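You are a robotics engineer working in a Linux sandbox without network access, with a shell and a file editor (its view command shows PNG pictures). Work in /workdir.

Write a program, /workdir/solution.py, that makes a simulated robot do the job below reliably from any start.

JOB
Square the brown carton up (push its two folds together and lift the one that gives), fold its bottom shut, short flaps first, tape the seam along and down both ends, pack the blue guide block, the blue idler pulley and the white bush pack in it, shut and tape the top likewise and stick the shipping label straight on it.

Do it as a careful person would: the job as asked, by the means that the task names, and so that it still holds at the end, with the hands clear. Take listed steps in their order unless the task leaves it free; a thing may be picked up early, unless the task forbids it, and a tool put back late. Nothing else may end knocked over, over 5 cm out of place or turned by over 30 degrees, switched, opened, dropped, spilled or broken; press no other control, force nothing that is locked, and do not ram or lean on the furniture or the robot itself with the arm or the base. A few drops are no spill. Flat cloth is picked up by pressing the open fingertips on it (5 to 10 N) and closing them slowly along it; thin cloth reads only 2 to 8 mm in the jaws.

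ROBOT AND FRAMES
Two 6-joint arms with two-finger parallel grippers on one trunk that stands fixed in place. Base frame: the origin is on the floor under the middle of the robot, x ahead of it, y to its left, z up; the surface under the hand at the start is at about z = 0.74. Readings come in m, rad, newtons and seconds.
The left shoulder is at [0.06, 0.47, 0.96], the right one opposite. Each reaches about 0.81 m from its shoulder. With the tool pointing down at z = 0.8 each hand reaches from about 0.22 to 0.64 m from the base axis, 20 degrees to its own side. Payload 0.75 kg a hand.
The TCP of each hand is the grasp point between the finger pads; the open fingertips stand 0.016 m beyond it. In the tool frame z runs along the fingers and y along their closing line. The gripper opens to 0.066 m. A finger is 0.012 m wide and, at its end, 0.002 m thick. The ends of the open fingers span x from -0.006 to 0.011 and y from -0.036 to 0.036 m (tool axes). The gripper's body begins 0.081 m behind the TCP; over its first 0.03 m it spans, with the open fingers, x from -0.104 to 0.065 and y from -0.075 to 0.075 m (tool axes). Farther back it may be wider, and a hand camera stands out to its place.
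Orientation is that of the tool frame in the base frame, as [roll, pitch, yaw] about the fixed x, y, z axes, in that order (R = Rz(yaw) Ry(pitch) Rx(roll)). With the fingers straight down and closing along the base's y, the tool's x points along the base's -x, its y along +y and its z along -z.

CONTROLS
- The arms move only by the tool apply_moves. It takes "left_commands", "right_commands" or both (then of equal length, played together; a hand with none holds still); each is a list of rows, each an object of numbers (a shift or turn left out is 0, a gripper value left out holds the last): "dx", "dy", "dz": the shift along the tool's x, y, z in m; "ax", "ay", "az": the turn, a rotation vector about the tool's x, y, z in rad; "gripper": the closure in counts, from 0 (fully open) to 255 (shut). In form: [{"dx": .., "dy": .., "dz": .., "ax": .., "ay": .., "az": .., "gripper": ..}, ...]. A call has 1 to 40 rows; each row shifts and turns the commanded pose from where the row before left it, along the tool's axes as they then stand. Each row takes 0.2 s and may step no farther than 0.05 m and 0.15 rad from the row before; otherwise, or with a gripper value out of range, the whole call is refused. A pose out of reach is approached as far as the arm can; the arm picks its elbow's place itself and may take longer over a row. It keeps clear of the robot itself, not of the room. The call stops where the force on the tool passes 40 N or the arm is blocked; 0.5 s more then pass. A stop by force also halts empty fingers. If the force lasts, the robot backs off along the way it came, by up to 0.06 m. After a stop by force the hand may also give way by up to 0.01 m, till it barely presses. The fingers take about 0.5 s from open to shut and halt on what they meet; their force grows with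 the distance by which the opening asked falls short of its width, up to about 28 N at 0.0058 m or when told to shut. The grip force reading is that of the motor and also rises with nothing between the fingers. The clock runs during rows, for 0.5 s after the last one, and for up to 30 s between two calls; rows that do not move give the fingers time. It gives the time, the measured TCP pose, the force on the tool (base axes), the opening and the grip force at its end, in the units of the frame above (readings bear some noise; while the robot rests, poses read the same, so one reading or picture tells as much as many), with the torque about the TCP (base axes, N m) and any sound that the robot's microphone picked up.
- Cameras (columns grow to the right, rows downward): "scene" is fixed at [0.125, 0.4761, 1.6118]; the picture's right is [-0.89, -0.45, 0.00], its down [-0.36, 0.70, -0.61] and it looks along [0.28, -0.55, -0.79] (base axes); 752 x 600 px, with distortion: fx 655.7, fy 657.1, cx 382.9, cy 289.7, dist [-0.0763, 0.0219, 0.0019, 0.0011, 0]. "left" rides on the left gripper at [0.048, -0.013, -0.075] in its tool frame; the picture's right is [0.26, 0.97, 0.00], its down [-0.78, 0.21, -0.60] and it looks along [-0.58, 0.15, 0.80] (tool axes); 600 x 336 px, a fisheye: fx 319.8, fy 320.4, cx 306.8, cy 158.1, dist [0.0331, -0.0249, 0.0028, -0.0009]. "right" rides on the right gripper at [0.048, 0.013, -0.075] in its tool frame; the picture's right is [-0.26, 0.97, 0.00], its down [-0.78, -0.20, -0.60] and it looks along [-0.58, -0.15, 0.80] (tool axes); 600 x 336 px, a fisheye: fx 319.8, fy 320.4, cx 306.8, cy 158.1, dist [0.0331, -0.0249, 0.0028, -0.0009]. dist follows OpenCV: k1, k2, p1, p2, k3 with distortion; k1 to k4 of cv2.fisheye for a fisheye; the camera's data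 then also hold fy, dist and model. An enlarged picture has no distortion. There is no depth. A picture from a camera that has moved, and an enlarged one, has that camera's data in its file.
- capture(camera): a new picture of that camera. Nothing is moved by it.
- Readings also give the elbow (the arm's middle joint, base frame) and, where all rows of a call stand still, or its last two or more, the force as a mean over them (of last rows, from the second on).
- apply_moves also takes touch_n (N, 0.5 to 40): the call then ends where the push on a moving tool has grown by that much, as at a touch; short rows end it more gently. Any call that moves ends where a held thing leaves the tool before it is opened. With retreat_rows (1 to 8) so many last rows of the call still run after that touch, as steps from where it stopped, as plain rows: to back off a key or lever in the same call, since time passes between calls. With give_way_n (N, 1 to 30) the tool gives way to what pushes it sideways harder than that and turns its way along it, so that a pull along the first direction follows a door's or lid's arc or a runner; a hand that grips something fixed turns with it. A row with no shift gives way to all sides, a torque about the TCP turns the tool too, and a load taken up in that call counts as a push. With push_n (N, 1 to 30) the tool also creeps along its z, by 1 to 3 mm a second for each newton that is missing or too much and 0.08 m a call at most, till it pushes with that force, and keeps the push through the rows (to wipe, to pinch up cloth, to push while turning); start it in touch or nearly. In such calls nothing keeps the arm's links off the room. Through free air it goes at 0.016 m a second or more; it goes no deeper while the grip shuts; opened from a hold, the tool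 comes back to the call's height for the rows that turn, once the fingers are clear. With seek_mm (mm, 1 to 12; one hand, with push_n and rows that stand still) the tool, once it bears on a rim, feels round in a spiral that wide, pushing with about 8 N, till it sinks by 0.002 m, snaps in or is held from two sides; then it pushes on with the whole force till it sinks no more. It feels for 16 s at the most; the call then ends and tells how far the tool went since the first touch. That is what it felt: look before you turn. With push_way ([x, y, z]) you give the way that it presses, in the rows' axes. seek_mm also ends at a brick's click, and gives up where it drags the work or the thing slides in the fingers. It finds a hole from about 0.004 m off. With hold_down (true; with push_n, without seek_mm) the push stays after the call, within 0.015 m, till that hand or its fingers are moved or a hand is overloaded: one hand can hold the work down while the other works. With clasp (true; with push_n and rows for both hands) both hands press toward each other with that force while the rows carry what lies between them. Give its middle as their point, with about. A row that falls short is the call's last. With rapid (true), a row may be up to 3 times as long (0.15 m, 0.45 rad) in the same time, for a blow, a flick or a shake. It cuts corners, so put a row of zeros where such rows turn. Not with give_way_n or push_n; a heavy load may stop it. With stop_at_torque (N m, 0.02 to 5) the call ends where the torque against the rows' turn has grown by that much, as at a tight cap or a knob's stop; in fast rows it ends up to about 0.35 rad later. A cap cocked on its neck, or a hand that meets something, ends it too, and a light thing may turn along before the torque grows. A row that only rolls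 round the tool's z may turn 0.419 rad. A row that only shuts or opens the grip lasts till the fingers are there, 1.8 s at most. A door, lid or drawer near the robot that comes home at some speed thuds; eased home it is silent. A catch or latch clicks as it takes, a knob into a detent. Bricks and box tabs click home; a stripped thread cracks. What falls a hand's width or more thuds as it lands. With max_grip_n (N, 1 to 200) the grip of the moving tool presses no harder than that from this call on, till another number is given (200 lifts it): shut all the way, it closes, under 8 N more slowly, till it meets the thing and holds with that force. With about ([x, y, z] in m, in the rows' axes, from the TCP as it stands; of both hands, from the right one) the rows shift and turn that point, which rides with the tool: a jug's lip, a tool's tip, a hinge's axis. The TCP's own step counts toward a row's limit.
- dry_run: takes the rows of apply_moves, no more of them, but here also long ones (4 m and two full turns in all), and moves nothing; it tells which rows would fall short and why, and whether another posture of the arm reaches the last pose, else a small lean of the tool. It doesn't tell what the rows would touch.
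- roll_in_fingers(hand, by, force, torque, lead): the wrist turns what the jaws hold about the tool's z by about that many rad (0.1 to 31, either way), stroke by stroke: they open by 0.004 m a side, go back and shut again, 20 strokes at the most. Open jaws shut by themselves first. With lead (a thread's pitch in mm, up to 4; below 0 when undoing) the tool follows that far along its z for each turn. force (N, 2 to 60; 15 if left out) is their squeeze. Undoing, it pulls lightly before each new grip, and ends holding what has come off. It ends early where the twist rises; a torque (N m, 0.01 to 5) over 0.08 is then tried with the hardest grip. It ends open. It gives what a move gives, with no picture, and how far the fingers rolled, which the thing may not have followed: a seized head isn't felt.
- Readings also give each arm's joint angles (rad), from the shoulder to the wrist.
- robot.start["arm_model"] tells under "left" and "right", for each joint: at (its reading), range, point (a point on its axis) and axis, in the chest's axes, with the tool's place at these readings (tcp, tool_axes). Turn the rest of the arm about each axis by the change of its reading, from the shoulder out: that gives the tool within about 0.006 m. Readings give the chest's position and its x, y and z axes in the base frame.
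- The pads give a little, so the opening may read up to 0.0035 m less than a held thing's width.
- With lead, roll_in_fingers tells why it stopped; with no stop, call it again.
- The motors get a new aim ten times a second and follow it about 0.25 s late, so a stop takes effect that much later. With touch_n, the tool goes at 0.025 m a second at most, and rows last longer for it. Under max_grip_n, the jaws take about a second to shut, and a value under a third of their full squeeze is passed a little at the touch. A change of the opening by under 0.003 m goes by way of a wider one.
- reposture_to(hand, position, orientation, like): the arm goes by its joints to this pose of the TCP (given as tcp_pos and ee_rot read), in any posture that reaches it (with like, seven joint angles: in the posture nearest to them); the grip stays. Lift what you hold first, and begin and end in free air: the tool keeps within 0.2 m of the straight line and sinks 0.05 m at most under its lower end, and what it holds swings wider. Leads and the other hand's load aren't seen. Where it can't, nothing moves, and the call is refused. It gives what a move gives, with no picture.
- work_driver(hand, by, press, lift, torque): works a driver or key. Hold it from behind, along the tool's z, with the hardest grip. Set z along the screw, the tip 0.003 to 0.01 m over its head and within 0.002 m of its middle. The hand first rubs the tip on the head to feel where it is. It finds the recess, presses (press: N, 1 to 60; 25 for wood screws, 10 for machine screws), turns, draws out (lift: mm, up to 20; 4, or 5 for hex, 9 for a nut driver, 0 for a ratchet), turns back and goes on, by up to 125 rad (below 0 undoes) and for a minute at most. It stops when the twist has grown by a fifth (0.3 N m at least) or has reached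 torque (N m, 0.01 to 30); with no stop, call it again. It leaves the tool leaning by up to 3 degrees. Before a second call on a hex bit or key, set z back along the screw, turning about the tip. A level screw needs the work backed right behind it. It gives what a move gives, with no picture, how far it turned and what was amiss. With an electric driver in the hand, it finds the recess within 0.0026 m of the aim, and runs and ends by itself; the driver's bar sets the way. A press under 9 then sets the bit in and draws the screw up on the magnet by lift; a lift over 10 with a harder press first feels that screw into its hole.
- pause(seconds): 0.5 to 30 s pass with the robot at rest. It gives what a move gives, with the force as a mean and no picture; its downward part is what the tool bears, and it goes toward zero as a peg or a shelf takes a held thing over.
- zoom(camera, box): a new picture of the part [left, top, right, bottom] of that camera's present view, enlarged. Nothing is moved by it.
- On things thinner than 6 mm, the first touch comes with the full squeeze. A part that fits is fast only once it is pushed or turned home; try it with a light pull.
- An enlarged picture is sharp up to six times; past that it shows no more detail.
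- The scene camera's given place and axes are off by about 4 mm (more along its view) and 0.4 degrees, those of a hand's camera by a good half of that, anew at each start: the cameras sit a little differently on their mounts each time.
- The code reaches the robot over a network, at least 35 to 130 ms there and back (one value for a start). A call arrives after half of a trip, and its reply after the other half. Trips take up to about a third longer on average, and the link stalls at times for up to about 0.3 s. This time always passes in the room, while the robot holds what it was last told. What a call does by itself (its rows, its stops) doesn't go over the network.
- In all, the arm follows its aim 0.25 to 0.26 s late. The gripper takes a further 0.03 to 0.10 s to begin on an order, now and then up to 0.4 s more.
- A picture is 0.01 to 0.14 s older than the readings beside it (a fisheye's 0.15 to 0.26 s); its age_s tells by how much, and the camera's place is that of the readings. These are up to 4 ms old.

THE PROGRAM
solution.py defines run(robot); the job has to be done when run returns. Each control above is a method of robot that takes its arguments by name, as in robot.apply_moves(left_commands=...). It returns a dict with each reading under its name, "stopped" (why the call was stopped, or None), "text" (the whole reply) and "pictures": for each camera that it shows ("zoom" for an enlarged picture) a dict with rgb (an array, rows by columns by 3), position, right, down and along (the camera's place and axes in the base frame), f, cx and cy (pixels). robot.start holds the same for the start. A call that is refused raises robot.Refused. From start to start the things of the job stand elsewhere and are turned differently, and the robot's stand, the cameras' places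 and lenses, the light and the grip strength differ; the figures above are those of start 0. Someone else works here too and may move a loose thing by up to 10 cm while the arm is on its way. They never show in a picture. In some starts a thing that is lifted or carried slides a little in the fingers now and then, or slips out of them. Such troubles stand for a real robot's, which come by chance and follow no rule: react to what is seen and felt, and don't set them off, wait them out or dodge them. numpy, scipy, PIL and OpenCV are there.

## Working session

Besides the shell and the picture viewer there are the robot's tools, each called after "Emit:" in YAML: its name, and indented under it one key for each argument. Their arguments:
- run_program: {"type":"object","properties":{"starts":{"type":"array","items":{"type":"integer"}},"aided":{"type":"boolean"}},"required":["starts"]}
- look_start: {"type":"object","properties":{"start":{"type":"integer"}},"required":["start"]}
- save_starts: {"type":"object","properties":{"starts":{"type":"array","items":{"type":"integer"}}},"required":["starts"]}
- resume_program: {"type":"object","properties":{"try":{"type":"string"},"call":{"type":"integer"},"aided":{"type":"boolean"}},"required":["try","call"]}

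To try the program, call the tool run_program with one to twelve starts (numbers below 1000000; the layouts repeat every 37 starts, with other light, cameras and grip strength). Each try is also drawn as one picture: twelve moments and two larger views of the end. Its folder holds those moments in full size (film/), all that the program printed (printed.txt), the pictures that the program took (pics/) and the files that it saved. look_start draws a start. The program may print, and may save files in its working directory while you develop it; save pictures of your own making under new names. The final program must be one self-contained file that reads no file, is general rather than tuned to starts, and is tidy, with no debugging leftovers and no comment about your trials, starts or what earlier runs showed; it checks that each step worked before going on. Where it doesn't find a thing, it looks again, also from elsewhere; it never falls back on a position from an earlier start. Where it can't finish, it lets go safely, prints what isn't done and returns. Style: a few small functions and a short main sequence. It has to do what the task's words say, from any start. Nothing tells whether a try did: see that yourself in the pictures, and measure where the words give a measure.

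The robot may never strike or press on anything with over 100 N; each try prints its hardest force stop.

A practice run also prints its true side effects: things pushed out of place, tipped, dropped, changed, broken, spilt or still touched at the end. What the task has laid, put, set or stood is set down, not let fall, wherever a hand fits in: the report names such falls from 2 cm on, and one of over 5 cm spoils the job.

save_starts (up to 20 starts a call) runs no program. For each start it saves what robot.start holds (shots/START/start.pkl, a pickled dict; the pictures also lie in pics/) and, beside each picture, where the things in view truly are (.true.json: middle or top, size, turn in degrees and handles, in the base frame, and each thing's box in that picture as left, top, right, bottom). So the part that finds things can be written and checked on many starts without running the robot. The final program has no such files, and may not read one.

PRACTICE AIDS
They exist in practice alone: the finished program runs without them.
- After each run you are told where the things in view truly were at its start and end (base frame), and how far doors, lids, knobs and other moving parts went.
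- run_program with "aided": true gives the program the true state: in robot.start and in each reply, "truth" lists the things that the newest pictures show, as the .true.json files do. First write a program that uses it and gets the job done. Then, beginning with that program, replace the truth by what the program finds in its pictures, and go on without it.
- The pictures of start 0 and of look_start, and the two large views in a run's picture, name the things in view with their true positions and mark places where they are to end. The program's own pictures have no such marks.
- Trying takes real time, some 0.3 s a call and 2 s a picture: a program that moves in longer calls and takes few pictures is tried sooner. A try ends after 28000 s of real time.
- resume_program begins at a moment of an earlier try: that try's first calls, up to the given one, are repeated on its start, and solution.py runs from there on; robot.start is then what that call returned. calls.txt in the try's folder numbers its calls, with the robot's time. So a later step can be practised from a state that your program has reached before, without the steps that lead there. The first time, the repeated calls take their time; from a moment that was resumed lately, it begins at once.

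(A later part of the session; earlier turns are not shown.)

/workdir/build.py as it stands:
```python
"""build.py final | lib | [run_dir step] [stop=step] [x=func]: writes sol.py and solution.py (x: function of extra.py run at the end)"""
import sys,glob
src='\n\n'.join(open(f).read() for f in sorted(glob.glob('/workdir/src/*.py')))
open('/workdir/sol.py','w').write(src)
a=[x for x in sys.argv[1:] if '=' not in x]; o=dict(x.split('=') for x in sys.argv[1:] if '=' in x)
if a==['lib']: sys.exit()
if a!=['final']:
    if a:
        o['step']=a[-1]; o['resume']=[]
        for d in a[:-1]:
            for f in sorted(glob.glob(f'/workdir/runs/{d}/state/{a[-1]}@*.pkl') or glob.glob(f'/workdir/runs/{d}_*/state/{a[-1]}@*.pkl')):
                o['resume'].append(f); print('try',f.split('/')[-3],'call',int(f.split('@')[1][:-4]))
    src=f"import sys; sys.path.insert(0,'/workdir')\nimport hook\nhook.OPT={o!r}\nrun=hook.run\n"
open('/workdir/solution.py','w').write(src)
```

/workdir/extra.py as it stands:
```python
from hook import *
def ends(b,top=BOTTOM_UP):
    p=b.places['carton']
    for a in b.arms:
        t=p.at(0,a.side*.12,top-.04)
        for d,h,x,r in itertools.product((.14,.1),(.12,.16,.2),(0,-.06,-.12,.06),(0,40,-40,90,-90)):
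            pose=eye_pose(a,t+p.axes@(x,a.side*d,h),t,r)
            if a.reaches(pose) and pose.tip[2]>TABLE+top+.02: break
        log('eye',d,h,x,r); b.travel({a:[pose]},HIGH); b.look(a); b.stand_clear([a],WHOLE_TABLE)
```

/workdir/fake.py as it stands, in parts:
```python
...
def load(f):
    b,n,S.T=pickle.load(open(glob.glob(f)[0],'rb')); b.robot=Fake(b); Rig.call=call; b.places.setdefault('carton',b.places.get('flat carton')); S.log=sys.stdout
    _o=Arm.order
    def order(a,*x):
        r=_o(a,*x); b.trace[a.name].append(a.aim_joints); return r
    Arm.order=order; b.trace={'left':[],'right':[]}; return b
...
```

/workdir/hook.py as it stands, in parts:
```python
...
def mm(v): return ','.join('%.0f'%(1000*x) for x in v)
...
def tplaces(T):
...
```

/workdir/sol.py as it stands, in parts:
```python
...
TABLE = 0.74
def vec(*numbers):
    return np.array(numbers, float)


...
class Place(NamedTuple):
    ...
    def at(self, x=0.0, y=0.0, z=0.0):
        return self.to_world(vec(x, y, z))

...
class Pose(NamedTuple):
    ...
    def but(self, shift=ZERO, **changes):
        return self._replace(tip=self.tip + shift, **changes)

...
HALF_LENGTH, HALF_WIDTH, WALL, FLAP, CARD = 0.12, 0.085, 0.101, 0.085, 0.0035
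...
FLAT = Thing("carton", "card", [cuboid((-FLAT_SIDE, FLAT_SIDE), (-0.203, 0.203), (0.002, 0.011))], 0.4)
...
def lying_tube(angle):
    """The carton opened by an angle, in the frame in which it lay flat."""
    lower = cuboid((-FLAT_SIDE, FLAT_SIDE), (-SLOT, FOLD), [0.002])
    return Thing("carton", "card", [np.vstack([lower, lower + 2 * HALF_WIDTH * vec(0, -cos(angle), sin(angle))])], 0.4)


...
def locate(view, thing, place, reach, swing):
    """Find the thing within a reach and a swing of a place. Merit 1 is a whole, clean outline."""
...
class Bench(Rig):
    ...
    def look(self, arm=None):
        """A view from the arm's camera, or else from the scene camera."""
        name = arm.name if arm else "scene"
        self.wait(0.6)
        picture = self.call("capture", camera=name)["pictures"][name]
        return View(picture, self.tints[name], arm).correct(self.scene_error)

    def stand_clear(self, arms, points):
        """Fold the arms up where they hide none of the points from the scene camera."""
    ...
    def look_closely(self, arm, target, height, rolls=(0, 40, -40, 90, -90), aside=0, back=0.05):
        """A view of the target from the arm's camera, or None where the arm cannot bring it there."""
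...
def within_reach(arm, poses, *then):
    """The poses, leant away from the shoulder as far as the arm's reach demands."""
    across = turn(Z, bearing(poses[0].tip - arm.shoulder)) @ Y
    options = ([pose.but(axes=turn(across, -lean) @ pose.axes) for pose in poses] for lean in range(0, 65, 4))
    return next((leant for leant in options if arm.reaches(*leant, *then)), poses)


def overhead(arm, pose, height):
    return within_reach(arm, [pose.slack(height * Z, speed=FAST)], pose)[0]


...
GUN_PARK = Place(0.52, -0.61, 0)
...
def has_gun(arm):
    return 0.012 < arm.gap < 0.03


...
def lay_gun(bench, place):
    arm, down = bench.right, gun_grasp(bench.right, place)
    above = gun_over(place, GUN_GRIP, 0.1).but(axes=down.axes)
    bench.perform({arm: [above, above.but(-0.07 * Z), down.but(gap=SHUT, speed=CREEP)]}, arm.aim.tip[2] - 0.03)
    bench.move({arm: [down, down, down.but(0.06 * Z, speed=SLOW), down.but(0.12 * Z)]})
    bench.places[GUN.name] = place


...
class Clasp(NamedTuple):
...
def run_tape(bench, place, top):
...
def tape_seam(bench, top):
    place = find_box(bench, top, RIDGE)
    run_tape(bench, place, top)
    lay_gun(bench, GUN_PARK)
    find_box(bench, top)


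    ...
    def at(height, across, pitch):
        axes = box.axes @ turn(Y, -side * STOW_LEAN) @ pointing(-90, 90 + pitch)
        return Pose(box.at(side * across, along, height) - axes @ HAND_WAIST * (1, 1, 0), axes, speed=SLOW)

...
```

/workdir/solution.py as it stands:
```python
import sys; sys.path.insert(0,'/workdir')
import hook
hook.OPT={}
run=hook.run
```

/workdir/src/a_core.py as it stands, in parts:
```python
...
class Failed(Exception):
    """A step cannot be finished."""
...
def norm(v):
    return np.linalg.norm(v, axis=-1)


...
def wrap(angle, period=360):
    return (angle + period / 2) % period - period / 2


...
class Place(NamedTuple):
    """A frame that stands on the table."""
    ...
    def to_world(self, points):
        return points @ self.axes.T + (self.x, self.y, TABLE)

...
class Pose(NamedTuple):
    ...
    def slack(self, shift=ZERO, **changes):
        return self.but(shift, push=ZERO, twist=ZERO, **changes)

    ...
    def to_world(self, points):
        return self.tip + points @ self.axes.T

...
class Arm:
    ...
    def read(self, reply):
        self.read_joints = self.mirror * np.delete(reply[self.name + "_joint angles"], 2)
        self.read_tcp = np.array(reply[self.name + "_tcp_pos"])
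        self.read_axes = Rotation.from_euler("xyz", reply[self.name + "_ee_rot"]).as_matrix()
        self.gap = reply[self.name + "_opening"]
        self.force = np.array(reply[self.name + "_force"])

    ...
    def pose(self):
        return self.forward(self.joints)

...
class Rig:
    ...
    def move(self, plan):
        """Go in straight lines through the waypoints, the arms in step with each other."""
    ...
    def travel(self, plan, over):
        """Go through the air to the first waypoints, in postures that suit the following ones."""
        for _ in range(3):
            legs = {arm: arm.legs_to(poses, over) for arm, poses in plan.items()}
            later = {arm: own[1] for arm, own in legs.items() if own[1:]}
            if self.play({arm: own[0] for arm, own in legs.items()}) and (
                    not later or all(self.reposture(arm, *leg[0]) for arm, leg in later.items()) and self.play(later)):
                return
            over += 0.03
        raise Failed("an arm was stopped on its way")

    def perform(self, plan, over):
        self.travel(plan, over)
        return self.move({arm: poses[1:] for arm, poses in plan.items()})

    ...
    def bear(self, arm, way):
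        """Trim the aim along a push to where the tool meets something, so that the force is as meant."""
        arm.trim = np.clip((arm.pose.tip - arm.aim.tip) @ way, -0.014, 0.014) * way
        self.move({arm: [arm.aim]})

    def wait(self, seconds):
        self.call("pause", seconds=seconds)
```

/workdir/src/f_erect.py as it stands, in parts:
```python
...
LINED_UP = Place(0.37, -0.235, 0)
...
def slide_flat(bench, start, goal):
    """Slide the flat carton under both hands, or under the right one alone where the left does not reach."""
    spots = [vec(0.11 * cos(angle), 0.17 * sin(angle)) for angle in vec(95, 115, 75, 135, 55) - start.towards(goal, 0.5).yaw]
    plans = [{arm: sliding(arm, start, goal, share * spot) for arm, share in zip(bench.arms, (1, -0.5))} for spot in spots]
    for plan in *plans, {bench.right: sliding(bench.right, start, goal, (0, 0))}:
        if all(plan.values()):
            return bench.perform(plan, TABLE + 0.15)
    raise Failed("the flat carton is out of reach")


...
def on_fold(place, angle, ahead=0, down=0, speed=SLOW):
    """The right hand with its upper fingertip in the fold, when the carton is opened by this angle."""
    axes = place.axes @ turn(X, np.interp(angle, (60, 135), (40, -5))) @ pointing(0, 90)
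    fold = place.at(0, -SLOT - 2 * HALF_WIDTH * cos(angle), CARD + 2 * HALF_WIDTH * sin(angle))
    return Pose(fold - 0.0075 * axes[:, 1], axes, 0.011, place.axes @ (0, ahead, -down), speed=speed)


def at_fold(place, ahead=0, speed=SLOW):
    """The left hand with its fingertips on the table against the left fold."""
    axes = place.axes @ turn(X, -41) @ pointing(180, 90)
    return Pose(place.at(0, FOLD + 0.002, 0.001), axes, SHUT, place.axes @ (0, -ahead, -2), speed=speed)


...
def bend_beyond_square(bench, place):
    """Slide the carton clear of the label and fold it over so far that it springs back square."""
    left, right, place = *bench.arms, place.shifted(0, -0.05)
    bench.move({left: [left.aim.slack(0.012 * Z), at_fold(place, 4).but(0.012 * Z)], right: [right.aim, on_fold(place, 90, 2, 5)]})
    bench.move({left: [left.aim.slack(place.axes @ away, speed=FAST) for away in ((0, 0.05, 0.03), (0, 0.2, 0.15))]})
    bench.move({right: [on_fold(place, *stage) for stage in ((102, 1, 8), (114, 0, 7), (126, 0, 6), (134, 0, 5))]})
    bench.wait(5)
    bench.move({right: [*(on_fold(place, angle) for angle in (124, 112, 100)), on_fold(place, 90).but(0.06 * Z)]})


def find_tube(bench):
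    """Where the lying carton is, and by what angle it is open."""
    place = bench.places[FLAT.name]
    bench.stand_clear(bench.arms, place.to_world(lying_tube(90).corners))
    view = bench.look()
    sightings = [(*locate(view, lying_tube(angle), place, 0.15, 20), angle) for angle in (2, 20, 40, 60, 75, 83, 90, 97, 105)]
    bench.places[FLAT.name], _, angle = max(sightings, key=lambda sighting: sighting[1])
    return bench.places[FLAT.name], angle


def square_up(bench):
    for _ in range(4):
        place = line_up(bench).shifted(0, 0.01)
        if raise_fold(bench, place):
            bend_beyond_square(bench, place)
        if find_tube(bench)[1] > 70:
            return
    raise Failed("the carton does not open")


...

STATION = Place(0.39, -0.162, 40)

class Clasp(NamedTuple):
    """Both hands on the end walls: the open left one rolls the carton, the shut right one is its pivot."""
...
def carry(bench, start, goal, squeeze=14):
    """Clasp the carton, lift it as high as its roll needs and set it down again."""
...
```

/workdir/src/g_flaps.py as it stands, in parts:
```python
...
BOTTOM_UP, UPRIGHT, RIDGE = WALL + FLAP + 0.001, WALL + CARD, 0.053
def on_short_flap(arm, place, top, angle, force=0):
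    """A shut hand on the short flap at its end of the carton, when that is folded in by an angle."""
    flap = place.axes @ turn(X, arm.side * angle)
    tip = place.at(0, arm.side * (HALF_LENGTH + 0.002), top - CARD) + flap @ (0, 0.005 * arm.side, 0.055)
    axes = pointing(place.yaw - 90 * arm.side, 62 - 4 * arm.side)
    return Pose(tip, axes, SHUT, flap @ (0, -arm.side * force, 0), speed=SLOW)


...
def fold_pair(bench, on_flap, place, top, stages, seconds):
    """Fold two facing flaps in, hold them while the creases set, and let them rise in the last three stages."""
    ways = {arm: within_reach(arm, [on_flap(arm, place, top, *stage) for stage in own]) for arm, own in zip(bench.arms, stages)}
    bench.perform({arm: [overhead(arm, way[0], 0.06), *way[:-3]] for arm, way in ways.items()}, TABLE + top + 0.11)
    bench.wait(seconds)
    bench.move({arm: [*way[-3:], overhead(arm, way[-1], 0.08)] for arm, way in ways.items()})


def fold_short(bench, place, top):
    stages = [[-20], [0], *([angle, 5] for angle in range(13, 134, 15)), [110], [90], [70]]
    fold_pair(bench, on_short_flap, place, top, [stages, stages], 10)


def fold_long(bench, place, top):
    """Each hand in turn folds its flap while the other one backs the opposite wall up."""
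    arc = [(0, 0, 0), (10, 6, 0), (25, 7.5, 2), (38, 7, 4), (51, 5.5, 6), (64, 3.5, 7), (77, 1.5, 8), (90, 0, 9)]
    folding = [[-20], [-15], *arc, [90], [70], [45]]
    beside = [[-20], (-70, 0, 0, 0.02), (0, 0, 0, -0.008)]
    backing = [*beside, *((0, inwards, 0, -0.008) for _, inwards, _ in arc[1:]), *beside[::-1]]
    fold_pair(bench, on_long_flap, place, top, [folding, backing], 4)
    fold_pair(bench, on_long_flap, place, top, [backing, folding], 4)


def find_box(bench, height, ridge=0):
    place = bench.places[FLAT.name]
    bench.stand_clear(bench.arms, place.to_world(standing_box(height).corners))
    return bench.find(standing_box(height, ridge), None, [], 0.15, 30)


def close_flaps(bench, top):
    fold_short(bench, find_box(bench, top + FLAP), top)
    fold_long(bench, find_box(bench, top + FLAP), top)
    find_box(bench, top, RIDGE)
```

```bash
cd /workdir && grep -n '=====' runs/087_start{1,2,4}/log.txt | cut -c1-60 | grep -v 'log(' | awk -F: '{printf "%s ", $3}'; ls runs/087_start{1,2,4}/state; awk '/===== 4/,/===== 5/' runs/087_start1/log.txt | grep 'raise_fold\|bend_' | cut -c1-200;  awk '/===== 5/,/===== 8/' runs/087_start2/log.txt | grep -v ' pic \|stand_clear' | cut -c1-250
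```

```text
===== 0 find the carton ===== 1 find the other things ===== 2 make room ===== 3 park the gun ===== 4 square the carton up ===== 5 stand it on end ===== 6 fold the bottom ===== 0 find the carton ===== 1 find the other things ===== 2 make room ===== 3 park the gun ===== 4 square the carton up ===== 5 stand it on end ===== 6 fold the bottom ===== 7 tape the bottom ===== 8 turn it over ===== 9 pack ===== 0 find the carton ===== 1 find the other things ===== 2 make room ===== 3 park the gun ===== 4 square the carton up ===== 5 stand it on end ===== 6 fold the bottom runs/087_start1/state:
0@0.pkl
1@45.pkl
2@59.pkl
3@93.pkl
4@103.pkl
5@133.pkl
6@141.pkl

runs/087_start2/state:
0@0.pkl
1@44.pkl
2@58.pkl
3@77.pkl
4@89.pkl
5@120.pkl
6@128.pkl
7@152.pkl
8@179.pkl
9@190.pkl

runs/087_start4/state:
0@0.pkl
1@48.pkl
2@62.pkl
3@63.pkl
4@73.pkl
5@102.pkl
6@110.pkl
[117] 218s raise_fold<square_up | l 573,194,1075 e 196,209,234 f -3,1,-0 o0 | r 399,-460,846 e 2,2,1 f 0,0,1 o10 || C 389,-234,747 y2 up0 p-0 w2
[119] 223s raise_fold<square_up | l 380,-18,845 e 3,-3,4 f -2,3,0 o0 || C 389,-233,747 y2 up0 p0 w2
[120] 227s raise_fold<square_up | l 383,-18,742 e 5,-3,1 f -3,18,2 o0 | r 397,-434,744 e 2,-1,-0 f 2,-17,-1 o8 || C 390,-225,747 y2 up0 p1 w2
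[121] 230s raise_fold<square_up | l 384,-18,741 e 6,-3,-0 f 0,5,2 o0 | r 393,-371,869 e 1,0,1 f 1,-4,1 o10 || C 389,-193,810 y1 up0 p-0 w51
[122] 232s raise_fold<square_up | l 383,-19,741 e 5,-4,0 f -0,4,-1 o0 | r 388,-266,910 e -1,-2,-1 f -4,-5,5 o10 || C 384,-142,830 y1 up-0 p1 w92
[123] 234s bend_beyond_square<square_up | l 382,-66,751 e 2,-1,-2 f -4,7,1 o0 | r 390,-315,910 e 0,-1,-0 f 4,-2,2 o10 || C 386,-189,832 y1 up0 p2 w93
[124] 236s bend_beyond_square<square_up | l 376,132,906 e 5,-2,3 f 3,-1,-1 o0 | r 388,-312,910 e -2,2,-1 f 3,-0,-1 o10 || C 386,-209,784 y1 up0 p0 w28
[125] 239s bend_beyond_square<square_up | r 384,-196,863 e -1,-0,-3 f -4,-2,1 o10 || C 386,-209,784 y1 up-0 p0 w28
[127] 248s bend_beyond_square<square_up | r 392,-314,975 e 2,0,4 f 0,0,-2 o10 || C 386,-209,784 y1 up-0 p0 w28
===== 5 stand it on end
[121] 251s carry<stand_on_end | l 535,214,1010 e 166,239,55 f -3,2,1 o60 | r 383,-377,955 e -2,-1,0 f -0,-0,0 o0 || C 376,-197,829 y3 up0 p0 w90
    FLIP left reposture<<genexpr>
[123] 256s carry<stand_on_end | l 368,-28,954 e -1,-3,-1 f -2,2,2 o60 || C 376,-197,829 y3 up-0 p0 w90
[125] 266s carry<stand_on_end | l 311,-67,924 e 2,-1,-6 f -5,6,-2 o60 | r 471,-262,927 e -0,-3,-3 f 2,-7,0 o0 || C 395,-161,930 y39 up-90 p0 w92
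[126] 268s carry<stand_on_end | l 310,-67,873 e 1,-2,-2 f 0,-3,-2 o60 | r 471,-262,873 e 0,-3,-2 f 0,-0,-2 o0 || C 395,-161,877 y39 up-90 p0 w91 bt1
[127] 271s carry<stand_on_end | l 278,-28,1023 e 1,-1,-2 f -0,-1,-2 o60 | r 503,-297,1025 e -0,-1,-0 f 0,0,-2 o0 || C 394,-160,876 y39 up-90 p-0 w91 bt1
===== 6 fold the bottom
    FLIP left reposture<<genexpr>
    see carton272 392,-162 y39.5 m0.52 ERR -2,-1 y0.3
[134] 289s fold_pair<fold_short | l 302,-49,1036 e 2,1,2 f -2,3,-1 o0 | r 485,-274,1032 e -0,0,-1 f -6,-2,-2 o0 || C 394,-160,876 y39 up-90 p0 w91 bt1
[135] 295s fold_pair<fold_short | l 342,-103,890 e -1,-1,0 f 6,-10,5 o0 | r 440,-225,886 e -2,-2,-4 f -1,4,5 o0 || C 391,-161,877 y39 up-90 p-1 w91 lb137 rb144
[137] 308s fold_pair<fold_short | l 347,-107,1030 e 0,-0,3 f -3,7,-2 o0 | r 437,-220,1023 e -1,-2,-4 f 1,1,-1 o0 || C 393,-161,876 y39 up-90 p0 w91 lb83 rb87
    see carton272 388,-155 y39.5 m0.46 ERR -5,6 y0.6
[141] 319s fold_pair<fold_long | l 477,-82,1049 e 2,1,-0 f -5,5,-1 o0 | r 298,-227,1051 e -2,-1,2 f 1,2,1 o0 || C 392,-161,876 y39 up-90 p0 w91 ft1 lb83 rb87
[142] 324s fold_pair<fold_long | l 409,-139,936 e -2,-3,4 f 2,-2,14 o0 | r 320,-212,919 e 1,-0,0 f -1,-1,1 o0 || C 395,-155,876 y42 up-90 p0 w88 bb90 ft1 lb90 rb90
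[144] 332s fold_pair<fold_long | l 419,-132,1052 e 0,-3,-6 f 0,0,-2 o0 | r 298,-228,1072 e -3,-1,3 f 0,0,-1 o0 || C 395,-156,876 y43 up-90 p0 w88 bb51 ft1 lb86 rb88
[145] 333s fold_pair<fold_long | l 479,-83,1043 e 4,0,-6 f 7,-7,2 o0 | r 298,-227,1050 e -2,-1,1 f 0,0,2 o0 || C 395,-156,876 y43 up-90 p0 w88 bb51 ft1 lb86 rb88
[146] 338s fold_pair<fold_long | l 454,-101,916 e -3,-3,-3 f 2,-0,2 o0 | r 364,-174,935 e -0,-0,3 f -0,-0,17 o0 || C 390,-161,876 y42 up-90 p0 w89 bb51 bt1 fb90 ft2 lb90 rb90
[148] 346s fold_pair<fold_long | l 476,-84,1069 e 1,-2,0 f -4,6,-1 o0 | r 353,-180,1054 e -3,1,-3 f 1,1,-2 o0 || C 392,-160,876 y42 up-90 p0 w89 bb51 bt1 fb51 ft1 lb87 rb87
    see carton240 392,-161 y42.0 m0.60 ERR -0,-1 y-0.4
===== 7 tape the bottom
    see carton240 392,-163 y42.5 m0.58 ERR -0,-3 y0.1
[156] 360s run_tape<tape_seam | l 341,-114,1028 e -3,-3,5 f -1,3,-1 o66 || C 392,-160,876 y42 up-90 p0 w89 bb51 bt1 fb51 ft1 lb87 rb87
[157] 363s run_tape<tape_seam | l 340,-115,937 e -4,-3,4 f -4,3,26 o65 || C 390,-162,876 y42 up-90 p0 w89 bb90 fb90 ft2 lb90 rb90
[158] 367s look_closely<take_gun | l 340,-115,936 e -4,-3,3 f -3,1,24 o65 | r 431,-566,947 e -1,-1,6 f -2,2,0 o66 || C 390,-162,876 y42 up-90 p0 w89 bb90 fb90 ft2 lb90 rb90
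    see tape gun53 524,-610 y1.5 m0.74 ERR 1,-4 y0.5
[161] 373s take_gun<run_tape | l 339,-115,936 e -6,-4,3 f -3,1,24 o65 | r 455,-641,870 e 1,-2,5 f 1,0,2 o50 || C 390,-162,876 y42 up-90 p-0 w89 bb90 fb90 ft2 lb90 rb90
[162] 375s take_gun<run_tape | l 339,-115,936 e -6,-4,3 f -1,1,23 o65 | r 456,-641,750 e 2,-2,5 f -2,1,2 o50 <gun 40,-23,11 -28,-7,-53 t0> || C 390,-162,876 y42 up-90 p-0 w89 bb90 fb90 ft2 lb90 rb90
[163] 379s take_gun<run_tape | l 339,-115,936 e -5,-4,3 f -1,-0,22 o65 | r 457,-643,853 e 3,-4,8 f -0,0,-3 o26 <gun -16,-19,57 -64,3,-22 t23> || C 390,-162,876 y42 up-90 p-0 w89 bb90 fb90 ft2 lb90 rb90
  ! call 164 run_tape<tape_seam stopped in row 3 (right hand): the held thing left the tool; the commanded pose is now the measured one {}
[165] 381s ran_on<run_tape | l 341,-114,937 e -4,-2,4 f 0,-4,21 o66 || C 392,-160,877 y42 up-90 p-0 w89 bb90 bt1 fb90 lb90 rb90
[165] 381s run_tape<tape_seam | l 341,-114,937 e -4,-2,4 f 0,-4,21 o66 | r 463,-646,888 e -0,0,-1 f -2,0,0 o0 || C 392,-160,877 y42 up-90 p-0 w89 bb90 bt1 fb90 lb90 rb90
[167] 392s run_tape<tape_seam | l 340,-113,936 e -4,-1,3 f -2,0,20 o66 | r 533,-285,1140 e 1,-2,-1 f -2,-1,-0 o0 || C 392,-159,877 y42 up-90 p-1 w89 bb90 bt2 fb90 lb90 rb90
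[170] 395s run_tape<tape_seam | l 340,-113,937 e -4,-2,4 f -2,-0,20 o66 | r 554,-308,1174 e 2,-2,4 f -4,-0,-3 o0 || C 392,-159,877 y42 up-90 p-1 w89 bb90 bt2 fb90 lb90 rb90
[171] 396s run_tape<tape_seam | l 346,-109,1021 e 1,2,-2 f 1,-1,-2 o66 | r 555,-309,1174 e 3,-3,4 f -4,-0,-3 o0 || C 393,-158,876 y43 up-90 p0 w89 bb53 bt1 fb53 lb88 rb88
[173] 407s lay_gun<tape_seam | r 449,-638,840 e -1,-1,-5 f -2,2,2 o0 <gun -39,12,60 -103,51,2 t0> || C 393,-158,876 y43 up-90 p0 w89 bb53 fb53 lb88 rb88
  ! call 174 lay_gun<tape_seam stopped in row 11 (right hand): the force on the tool passed its limit at 40 N (the readings are from after the stop); the commanded pose is now the measured one {}
[174] 410s lay_gun<tape_seam | r 483,-655,798 e 0,0,0 f 2,-1,2 o0 <gun -31,-2,7 -86,37,-59 t0> || C 393,-158,876 y43 up-90 p0 w89 bb53 fb53 lb88 rb88
  ! call 175 lay_gun<tape_seam stopped in row 5 (right hand): the force on the tool passed its limit at 44 N (the readings are from after the stop); the commanded pose is now the measured one {}
[175] 412s lay_gun<tape_seam | r 479,-656,797 e 0,0,0 f -1,0,3 o50 <gun -28,-6,11 -83,36,-56 t0> || C 393,-158,876 y43 up-90 p0 w89 bb53 fb53 lb88 rb88
    see carton187 396,-163 y43.0 m0.53 ERR 2,-5 y0.4
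===== 8 turn it over
```

```bash
cd /workdir && awk '/===== 5/,/Traceback/' runs/087_start4/log.txt | grep -v ' pic \|stand_clear' | cut -c1-250
```

```text
===== 5 stand it on end
[103] 214s carry<stand_on_end | l 531,219,1009 e 168,235,54 f 0,1,1 o60 | r 387,-366,956 e 1,1,1 f 0,-1,2 o0 || C 377,-193,828 y4 up-0 p-0 w88
    FLIP left reposture<<genexpr>
[105] 218s carry<stand_on_end | l 362,-19,955 e -1,-3,0 f 1,0,2 o60 || C 377,-193,829 y4 up-0 p0 w88
[107] 229s carry<stand_on_end | l 308,-69,925 e -1,-3,-5 f -4,4,-3 o60 | r 472,-259,928 e 1,-1,-2 f 1,-6,-1 o0 || C 397,-166,934 y40 up-90 p-1 w89
[108] 231s carry<stand_on_end | l 308,-68,872 e -1,-2,-4 f 0,-3,-3 o60 | r 472,-260,874 e 1,-1,-1 f -0,-1,-2 o0 || C 397,-165,880 y40 up-92 p-1 w90
[109] 233s carry<stand_on_end | l 274,-29,1023 e -3,-2,-2 f -1,-1,-2 o60 | r 504,-298,1023 e 1,-1,-3 f -0,0,-2 o0 || C 396,-165,876 y40 up-90 p0 w89
===== 6 fold the bottom
    FLIP left reposture<<genexpr>
    see carton272 392,-164 y38.5 m0.50 ERR -4,1 y-1.6
[117] 258s fold_pair<fold_short | l 306,-51,1040 e 4,-1,6 f -1,4,-1 o0 | r 484,-279,1035 e 1,-1,2 f -4,-1,-2 o0 || C 396,-165,876 y40 up-90 p0 w89
[118] 263s fold_pair<fold_short | l 344,-103,887 e 0,-1,-3 f 5,-8,2 o0 | r 441,-224,891 e -0,1,1 f -1,3,5 o0 || C 398,-165,876 y40 up-90 p0 w88 lb137 rb138
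[120] 276s fold_pair<fold_short | l 348,-107,1032 e 0,0,5 f -3,6,-2 o0 | r 440,-223,1027 e 3,-2,-0 f -1,0,-2 o0 || C 398,-165,876 y40 up-90 p0 w88 lb83 rb85
    see carton272 398,-170 y41.0 m0.49 ERR 0,-6 y0.9
[124] 292s fold_pair<fold_long | l 489,-93,1052 e 6,4,3 f -4,6,-2 o0 | r 311,-245,1054 e -2,-0,5 f 2,2,2 o0 || C 398,-165,876 y40 up-90 p-0 w88 lb83 rb85
[125] 297s fold_pair<fold_long | l 472,-120,932 e 51,31,-0 f 10,4,9 o0 | r 332,-228,921 e 1,1,2 f -6,-4,2 o0 || C 403,-164,876 y39 up-90 p-0 w89 bb35 ft2 lb84 rb87
[127] 305s fold_pair<fold_long | l 434,-146,1056 e 4,-3,-2 f 1,-1,-2 o0 | r 311,-245,1072 e -2,-1,3 f -0,1,-2 o0 || C 365,-204,876 y44 up-90 p0 w89 bb18 ft1 lb82 rb86
[128] 306s fold_pair<fold_long | l 491,-96,1043 e 7,0,-6 f 5,-6,0 o0 | r 312,-244,1053 e -1,0,4 f -0,1,2 o0 || C 365,-204,876 y44 up-90 p0 w89 bb18 ft1 lb82 rb86
[129] 312s fold_pair<fold_long | l 465,-114,908 e -1,-2,-11 f 3,-4,1 o0 | r 373,-191,930 e -2,-1,-2 f 2,2,10 o0 || C 325,-237,886 y43 up-78 p-0 w91 bb8 bt-1 fb63 lb87 rb88
[131] 319s fold_pair<fold_long | l 485,-98,1064 e 2,-2,-5 f 6,-7,2 o0 | r 367,-199,1060 e -0,-2,2 f -0,1,-2 o0 || C 364,-205,876 y42 up-90 p-0 w90 bb13 fb33 ft3 lb85 rb86
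    see carton240 360,-205 y42.5 m0.36 ERR -4,-0 y0.0
FAILED step 6 call 134 325s: the carton is not to be seen C 364,-205,876 y42 up-90 p0 w90 bb13 fb33 ft3 lb85 rb86
Traceback (most recent call last):
```

```bash
cd /workdir && python3 - <<'E'
import re
def sub(f,a,b,n=1):
    s=open(f).read(); assert a in s,(f,a); open(f,'w').write(s.replace(a,b) if n==0 else s.replace(a,b,n))
f='src/f_erect.py'
sub(f,'''    bench.move({left: [left.aim.slack(0.012 * Z), at_fold(place, 4).but(0.012 * Z)], right: [right.aim, on_fold(place, 90, 2, 5)]})
''','''    bench.move({left: [left.aim.slack(0.008 * Z), at_fold(place, 4).but(0.008 * Z)],
                right: [right.aim, on_fold(place, 90, 2, 5), on_fold(place, 92, 3, 14)]})
    bench.bear(right, -Z)
''')
sub(f,'((102, 1, 8), (114, 0, 7),','((102, 1, 11), (114, 0, 8),')
sub(f,'''on_fold(place, 90).but(0.06 * Z)]})
''','''on_fold(place, 90).but(0.06 * Z)]})
    bench.places[FLAT.name] = place
''')
sub(f,'''    place = bench.places[FLAT.name]
    bench.stand_clear(bench.arms, place.to_world(lying_tube(90).corners))
    view = bench.look()
    sightings = [(*locate(view, lying_tube(angle), place, 0.15, 20), angle) for angle in (2, 20, 40, 60, 75, 83, 90, 97, 105)]
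    bench.places[FLAT.name], _, angle = max(sightings, key=lambda sighting: sighting[1])
    return bench.places[FLAT.name], angle
''','''    def sighting(angle):
        seen, merit = locate(scene, lying_tube(angle), place, 0.15, 20)
        return merit + sum(locate(view, lying_tube(angle), seen, 0, 0)[1] for view in closer if view), seen, angle

    place = bench.places[FLAT.name]
    bench.stand_clear(bench.arms, place.to_world(lying_tube(90).corners))
    scene, closer = bench.look(), [bench.look_closely(bench.left, place.at(0, HALF_WIDTH, HALF_WIDTH), 0.22, back=0.33)]
    _, bench.places[FLAT.name], angle = max(map(sighting, (2, 20, 40, 60, 75, 83, 90, 97, 105)))
    return bench.places[FLAT.name], angle
''')
sub(f,'''        if find_tube(bench)[1] > 70:
            return
''','''        place, angle = find_tube(bench)
        if angle > 70:
            return
        if angle > 10:
            slide_flat(bench, place, LINED_UP)
''')
sub(f,"return bench.perform(plan, TABLE + 0.15)","return bench.perform(plan, TABLE + 0.18)")
sub(f,"STATION = Place(0.39, -0.162, 40)","STATION = Place(0.387, -0.16, 39)")
f='src/g_flaps.py'
sub(f,"62 - 4 * arm.side)","np.interp(angle, (90, 145), (62, 76)) - 4 * arm.side)")
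sub(f,'''    """Fold two facing flaps in, hold them while the creases set, and let them rise in the last three stages."""
    ways = {arm: within_reach(arm, [on_flap(arm, place, top, *stage) for stage in own]) for arm, own in zip(bench.arms, stages)}
    bench.perform({arm: [overhead(arm, way[0], 0.06), *way[:-3]] for arm, way in ways.items()}, TABLE + top + 0.11)
    bench.wait(seconds)
    bench.move({arm: [*way[-3:], overhead(arm, way[-1], 0.08)] for arm, way in ways.items()})
''','''    """Fold flaps in, hold them while the creases set and let them rise in three last stages; say whether they gave."""
    ways = {arm: within_reach(arm, [on_flap(arm, place, top, *stage) for stage in own]) for arm, own in zip(bench.arms, stages)}
    bench.perform({arm: [overhead(arm, way[0], 0.06), *way[:-5]] for arm, way in ways.items()}, TABLE + top + 0.11)
    gave = all(norm(arm.pose.tip - way[-6].tip) < 0.024 for arm, way in ways.items())
    if gave:
        bench.move({arm: way[-5:-3] for arm, way in ways.items()})
        bench.wait(seconds)
    ways = {arm: way[-3:] if gave else way[-6::-1] for arm, way in ways.items()}
    bench.move({arm: [*way, overhead(arm, way[-1], 0.08)] for arm, way in ways.items()})
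    return gave
''')
sub(f,'''range(13, 134, 15)), [110], [90], [70]]
    fold_pair(bench, on_short_flap, place, top, [stages, stages], 10)''','''range(13, 144, 13)), [115], [90], [70]]
    return fold_pair(bench, on_short_flap, place, top, [stages, stages], 25)''')
sub(f,'''    fold_pair(bench, on_long_flap, place, top, [folding, backing], 4)
    fold_pair(bench, on_long_flap, place, top, [backing, folding], 4)
''','''    return all(fold_pair(bench, on_long_flap, place, top, stages, 4) for stages in ([folding, backing], [backing, folding]))
''')
sub(f,'''    fold_short(bench, find_box(bench, top + FLAP), top)
    fold_long(bench, find_box(bench, top + FLAP), top)
    find_box(bench, top, RIDGE)
''','''    for _ in range(3):
        if all(fold(bench, stationed(bench, top, FLAP), top) for fold in (fold_short, fold_long)):
            return
    raise Failed("the flaps jam")
''')
sub(f,'''def close_flaps(''','''def stationed(bench, top, flaps=0, ridge=0):
    """The carton's place, after it has been moved to the station if it stood off it."""
    for _ in range(4):
        place = find_box(bench, top + flaps, ridge)
        if norm(place.at() - STATION.at()) < 0.022 and abs(place.yaw - STATION.yaw) < 4.7:
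            return place
        carry(bench, Clasp(place, top - 0.03), Clasp(STATION, top - 0.03))
    raise Failed("the carton does not stay within reach")


def close_flaps(''')
E
cat > sub.py <<'E'
def sub(f,a,b,n=1):
    import glob
    f=glob.glob(f'/workdir/src/{f}*.py')[0] if len(f)==1 else f
    s=open(f).read(); assert a in s,(f,a); open(f,'w').write(s.replace(a,b) if n==0 else s.replace(a,b,n))
def cut(f,a,z,b):
    import glob
    f=glob.glob(f'/workdir/src/{f}*.py')[0] if len(f)==1 else f
    s=open(f).read(); i=s.index(a); j=s.index(z,i+1) if z else len(s); open(f,'w').write(s[:i]+b+s[j:])
E
python3 build.py 087_start0 087_start1 087_start4 4; cat offline.py fake.py
```

```text
try 087_start0 call 92
try 087_start1 call 103
try 087_start4 call 73
"""kinematic run of all steps over layouts: offline.py [first step] [layouts...]"""
from fake import *
import sol,json,multiprocessing,collections
def one(n):
    b=load('runs/081_start0/state/2@*'); S.log=open(os.devnull,'w'); T={}; out=collections.Counter(); rng=np.random.default_rng(n)
    for f in glob.glob(f'shots/{n}/pics/*.true.json'):
        d=json.load(open(f)); T.update({t['name']:t for t in (d if isinstance(d,list) else d['things'])})
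    b.places.update(tplaces(T)); b.gun_home=b.places[GUN.name]; b.table_front=.3; b.table_left=.42
    jit=lambda p:Place(*(p+rng.uniform(-1,1,3)*(.012,.012,3)))
    Bench.look=lambda s,arm=None:1
    sol.locate=lambda v,t,p,r,s:(jit(min((STATION,PACKING),key=lambda q:norm(q.at()-p.at()))) if t.name=='carton' else p,1)
    sol.find_flat=lambda b,r:b.places['carton']; sol.find_tube=lambda b:(0,90); sol.holds=lambda a,t:True; sol.has_gun=lambda a:True
    sol.seen_hold=lambda *a:GUN_HOLD
    if os.path.exists('tmp/offl_extra.py'): exec(open('tmp/offl_extra.py').read(),dict(globals(),**locals()))
    _s=sol.slide_flat
    def sl(b,s,g):
        q=b.left.aim_joints; _s(b,s,g)
        if q is b.left.aim_joints: out['right only']+=1
        b.places['carton']=jit(g)
    sol.slide_flat=sl
    _b=sol.bend_beyond_square
    def bb(b,p): _b(b,p); b.places['carton']=jit(Place(p.x,p.y-.05,p.yaw))
    sol.bend_beyond_square=bb
    _m=Rig.move
    def mv(s,plan):
        for a in s.arms: s.trace[a.name]=[a.aim_joints]
        r=_m(s,plan)
        for a in plan:
            q=np.array(s.trace[a.name])
            if abs(q[:,4]).min()<.1: out[a.name[0]+' straight '+who()]+=1
            if min(map(a.margin,q))<.02: out[a.name[0]+' limit '+who()]+=1
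            if any(a.forward(x).meets_stand() for x in q): out[a.name[0]+' stand '+who()]+=1
        return r
    Rig.move=mv
    for i in range(FIRST,int(os.environ.get('TO',len(STEPS)))):
        try: STEPS[i][1](b)
        except Failed as e: out[f'FAIL {i} '+'<'.join(f.name for f in traceback.extract_tb(e.__traceback__)[1:-2])+' '+str(e).split('[')[0]]+=1
    return n,out,b.robot.t
FIRST=int(sys.argv[1]) if sys.argv[1:] else 2
if __name__=='__main__':
    R=collections.defaultdict(list)
    with multiprocessing.Pool(4,maxtasksperchild=1) as P:
        for n,o,t in P.map(one,list(map(int,sys.argv[2:])) or range(37),1):
            for k in o: R[k].append(n)
    for k in R: print(k,*R[k])
    print('done')
"""offline kinematic run of a step: fake.py state.pkl 'code using b' """
import sys,pickle,glob
from hook import *
class Fake:
    def __init__(s,b): s.b=b; s.t=0
def call(b,control,**k):
    for a in b.arms:
        a.read_joints=a.aim_joints-a.joint_error; a.gap=a.sent_gap
    if control=='apply_moves': b.robot.t+=.2*len(next(iter(k.values())))+.6
    return {'stopped':None}
def load(f):
    b,n,S.T=pickle.load(open(glob.glob(f)[0],'rb')); b.robot=Fake(b); Rig.call=call; b.places.setdefault('carton',b.places.get('flat carton')); S.log=sys.stdout
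    _o=Arm.order
    def order(a,*x):
        r=_o(a,*x); b.trace[a.name].append(a.aim_joints); return r
    Arm.order=order; b.trace={'left':[],'right':[]}; return b
def report(b):
    for a in b.arms:
        q=np.array(b.trace[a.name]); b.trace[a.name]=[]
        if len(q): print(a.name,'margin %.2f'%min(map(a.margin,q)),'min|q5| %.2f'%abs(q[:,4]).min(),q.min(0).round(2),q.max(0).round(2),'t',round(b.robot.t))
```

```bash
cd /workdir && sed -i 's/sol.find_tube=lambda b:(0,90)/sol.find_tube=lambda b:(b.places["carton"],90)/' offline.py && python3 - <<'E'
from sub import *
sub('h','''    place = find_box(bench, top, RIDGE)
    run_tape(bench, place, top)
    lay_gun(bench, GUN_PARK)
''','''    place = stationed(bench, top, 0, RIDGE)
    run_tape(bench, place, top)
    if has_gun(bench.right):
        lay_gun(bench, GUN_PARK)
    else:
        raise Failed("gun lost")
''')
E
python3 build.py lib; time python3 offline.py 2
```

```text
FAIL 2 make_room<pick<mv<move the left hand cannot reach  22
right only 22 29 33
FAIL 9 pack_all<pack<pick<mv<move the left hand cannot reach  22
FAIL 2 make_room the guide block is out of reach 29
l stand carry<turn_over 29 31
FAIL 9 pack_all<pack the guide block is out of reach 29
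FAIL 2 make_room the bush pack is out of reach 32
FAIL 9 pack_all<pack the bush pack is out of reach 32
done
real	2m20.059s
user	4m35.607s
sys	0m1.026s
```

```bash
cd /workdir && cat > tmp/goods.py <<'E'
import sys; sys.path.insert(0,'/workdir')
from fake import *
import json
for n in range(37):
    T={}
    for f in glob.glob(f'shots/{n}/pics/*.true.json'):
        d=json.load(open(f)); T.update({t['name']:t for t in (d if isinstance(d,list) else d['things'])})
    P=tplaces(T)
    print(n,*[f"{k[:3]} {mm(p[:2])} y{wrap(p.yaw,180):.0f}"+(f" r{norm(vec(*p[:2])-(.06,.47))*1000:.0f}" if k[:3] in('gui','idl','bus') else '')+' |' for k,p in P.items() if k[:3] in('gui','idl','bus','lab')]) if max(norm(vec(*p[:2])-(.06,.47)) for k,p in P.items() if k[:3] in('gui','idl','bus'))>.62 else 0
E
python3 tmp/goods.py; python3 build.py
```

```text
21 gui 441,-26 y-18 r625 | idl 354,114 y34 r462 | bus 472,133 y81 r532 | lab 587,147 y-14 |
22 gui 423,-68 y0 r649 | idl 286,-126 y-55 r637 | bus 298,75 y-11 r461 | lab 504,71 y-2 |
29 gui 496,26 y37 r622 | idl 406,129 y-1 r486 | bus 510,188 y-49 r531 | lab 656,-92 y5 |
32 gui 370,22 y-81 r545 | idl 392,155 y7 r458 | bus 544,18 y31 r662 | lab 635,70 y0 |
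```

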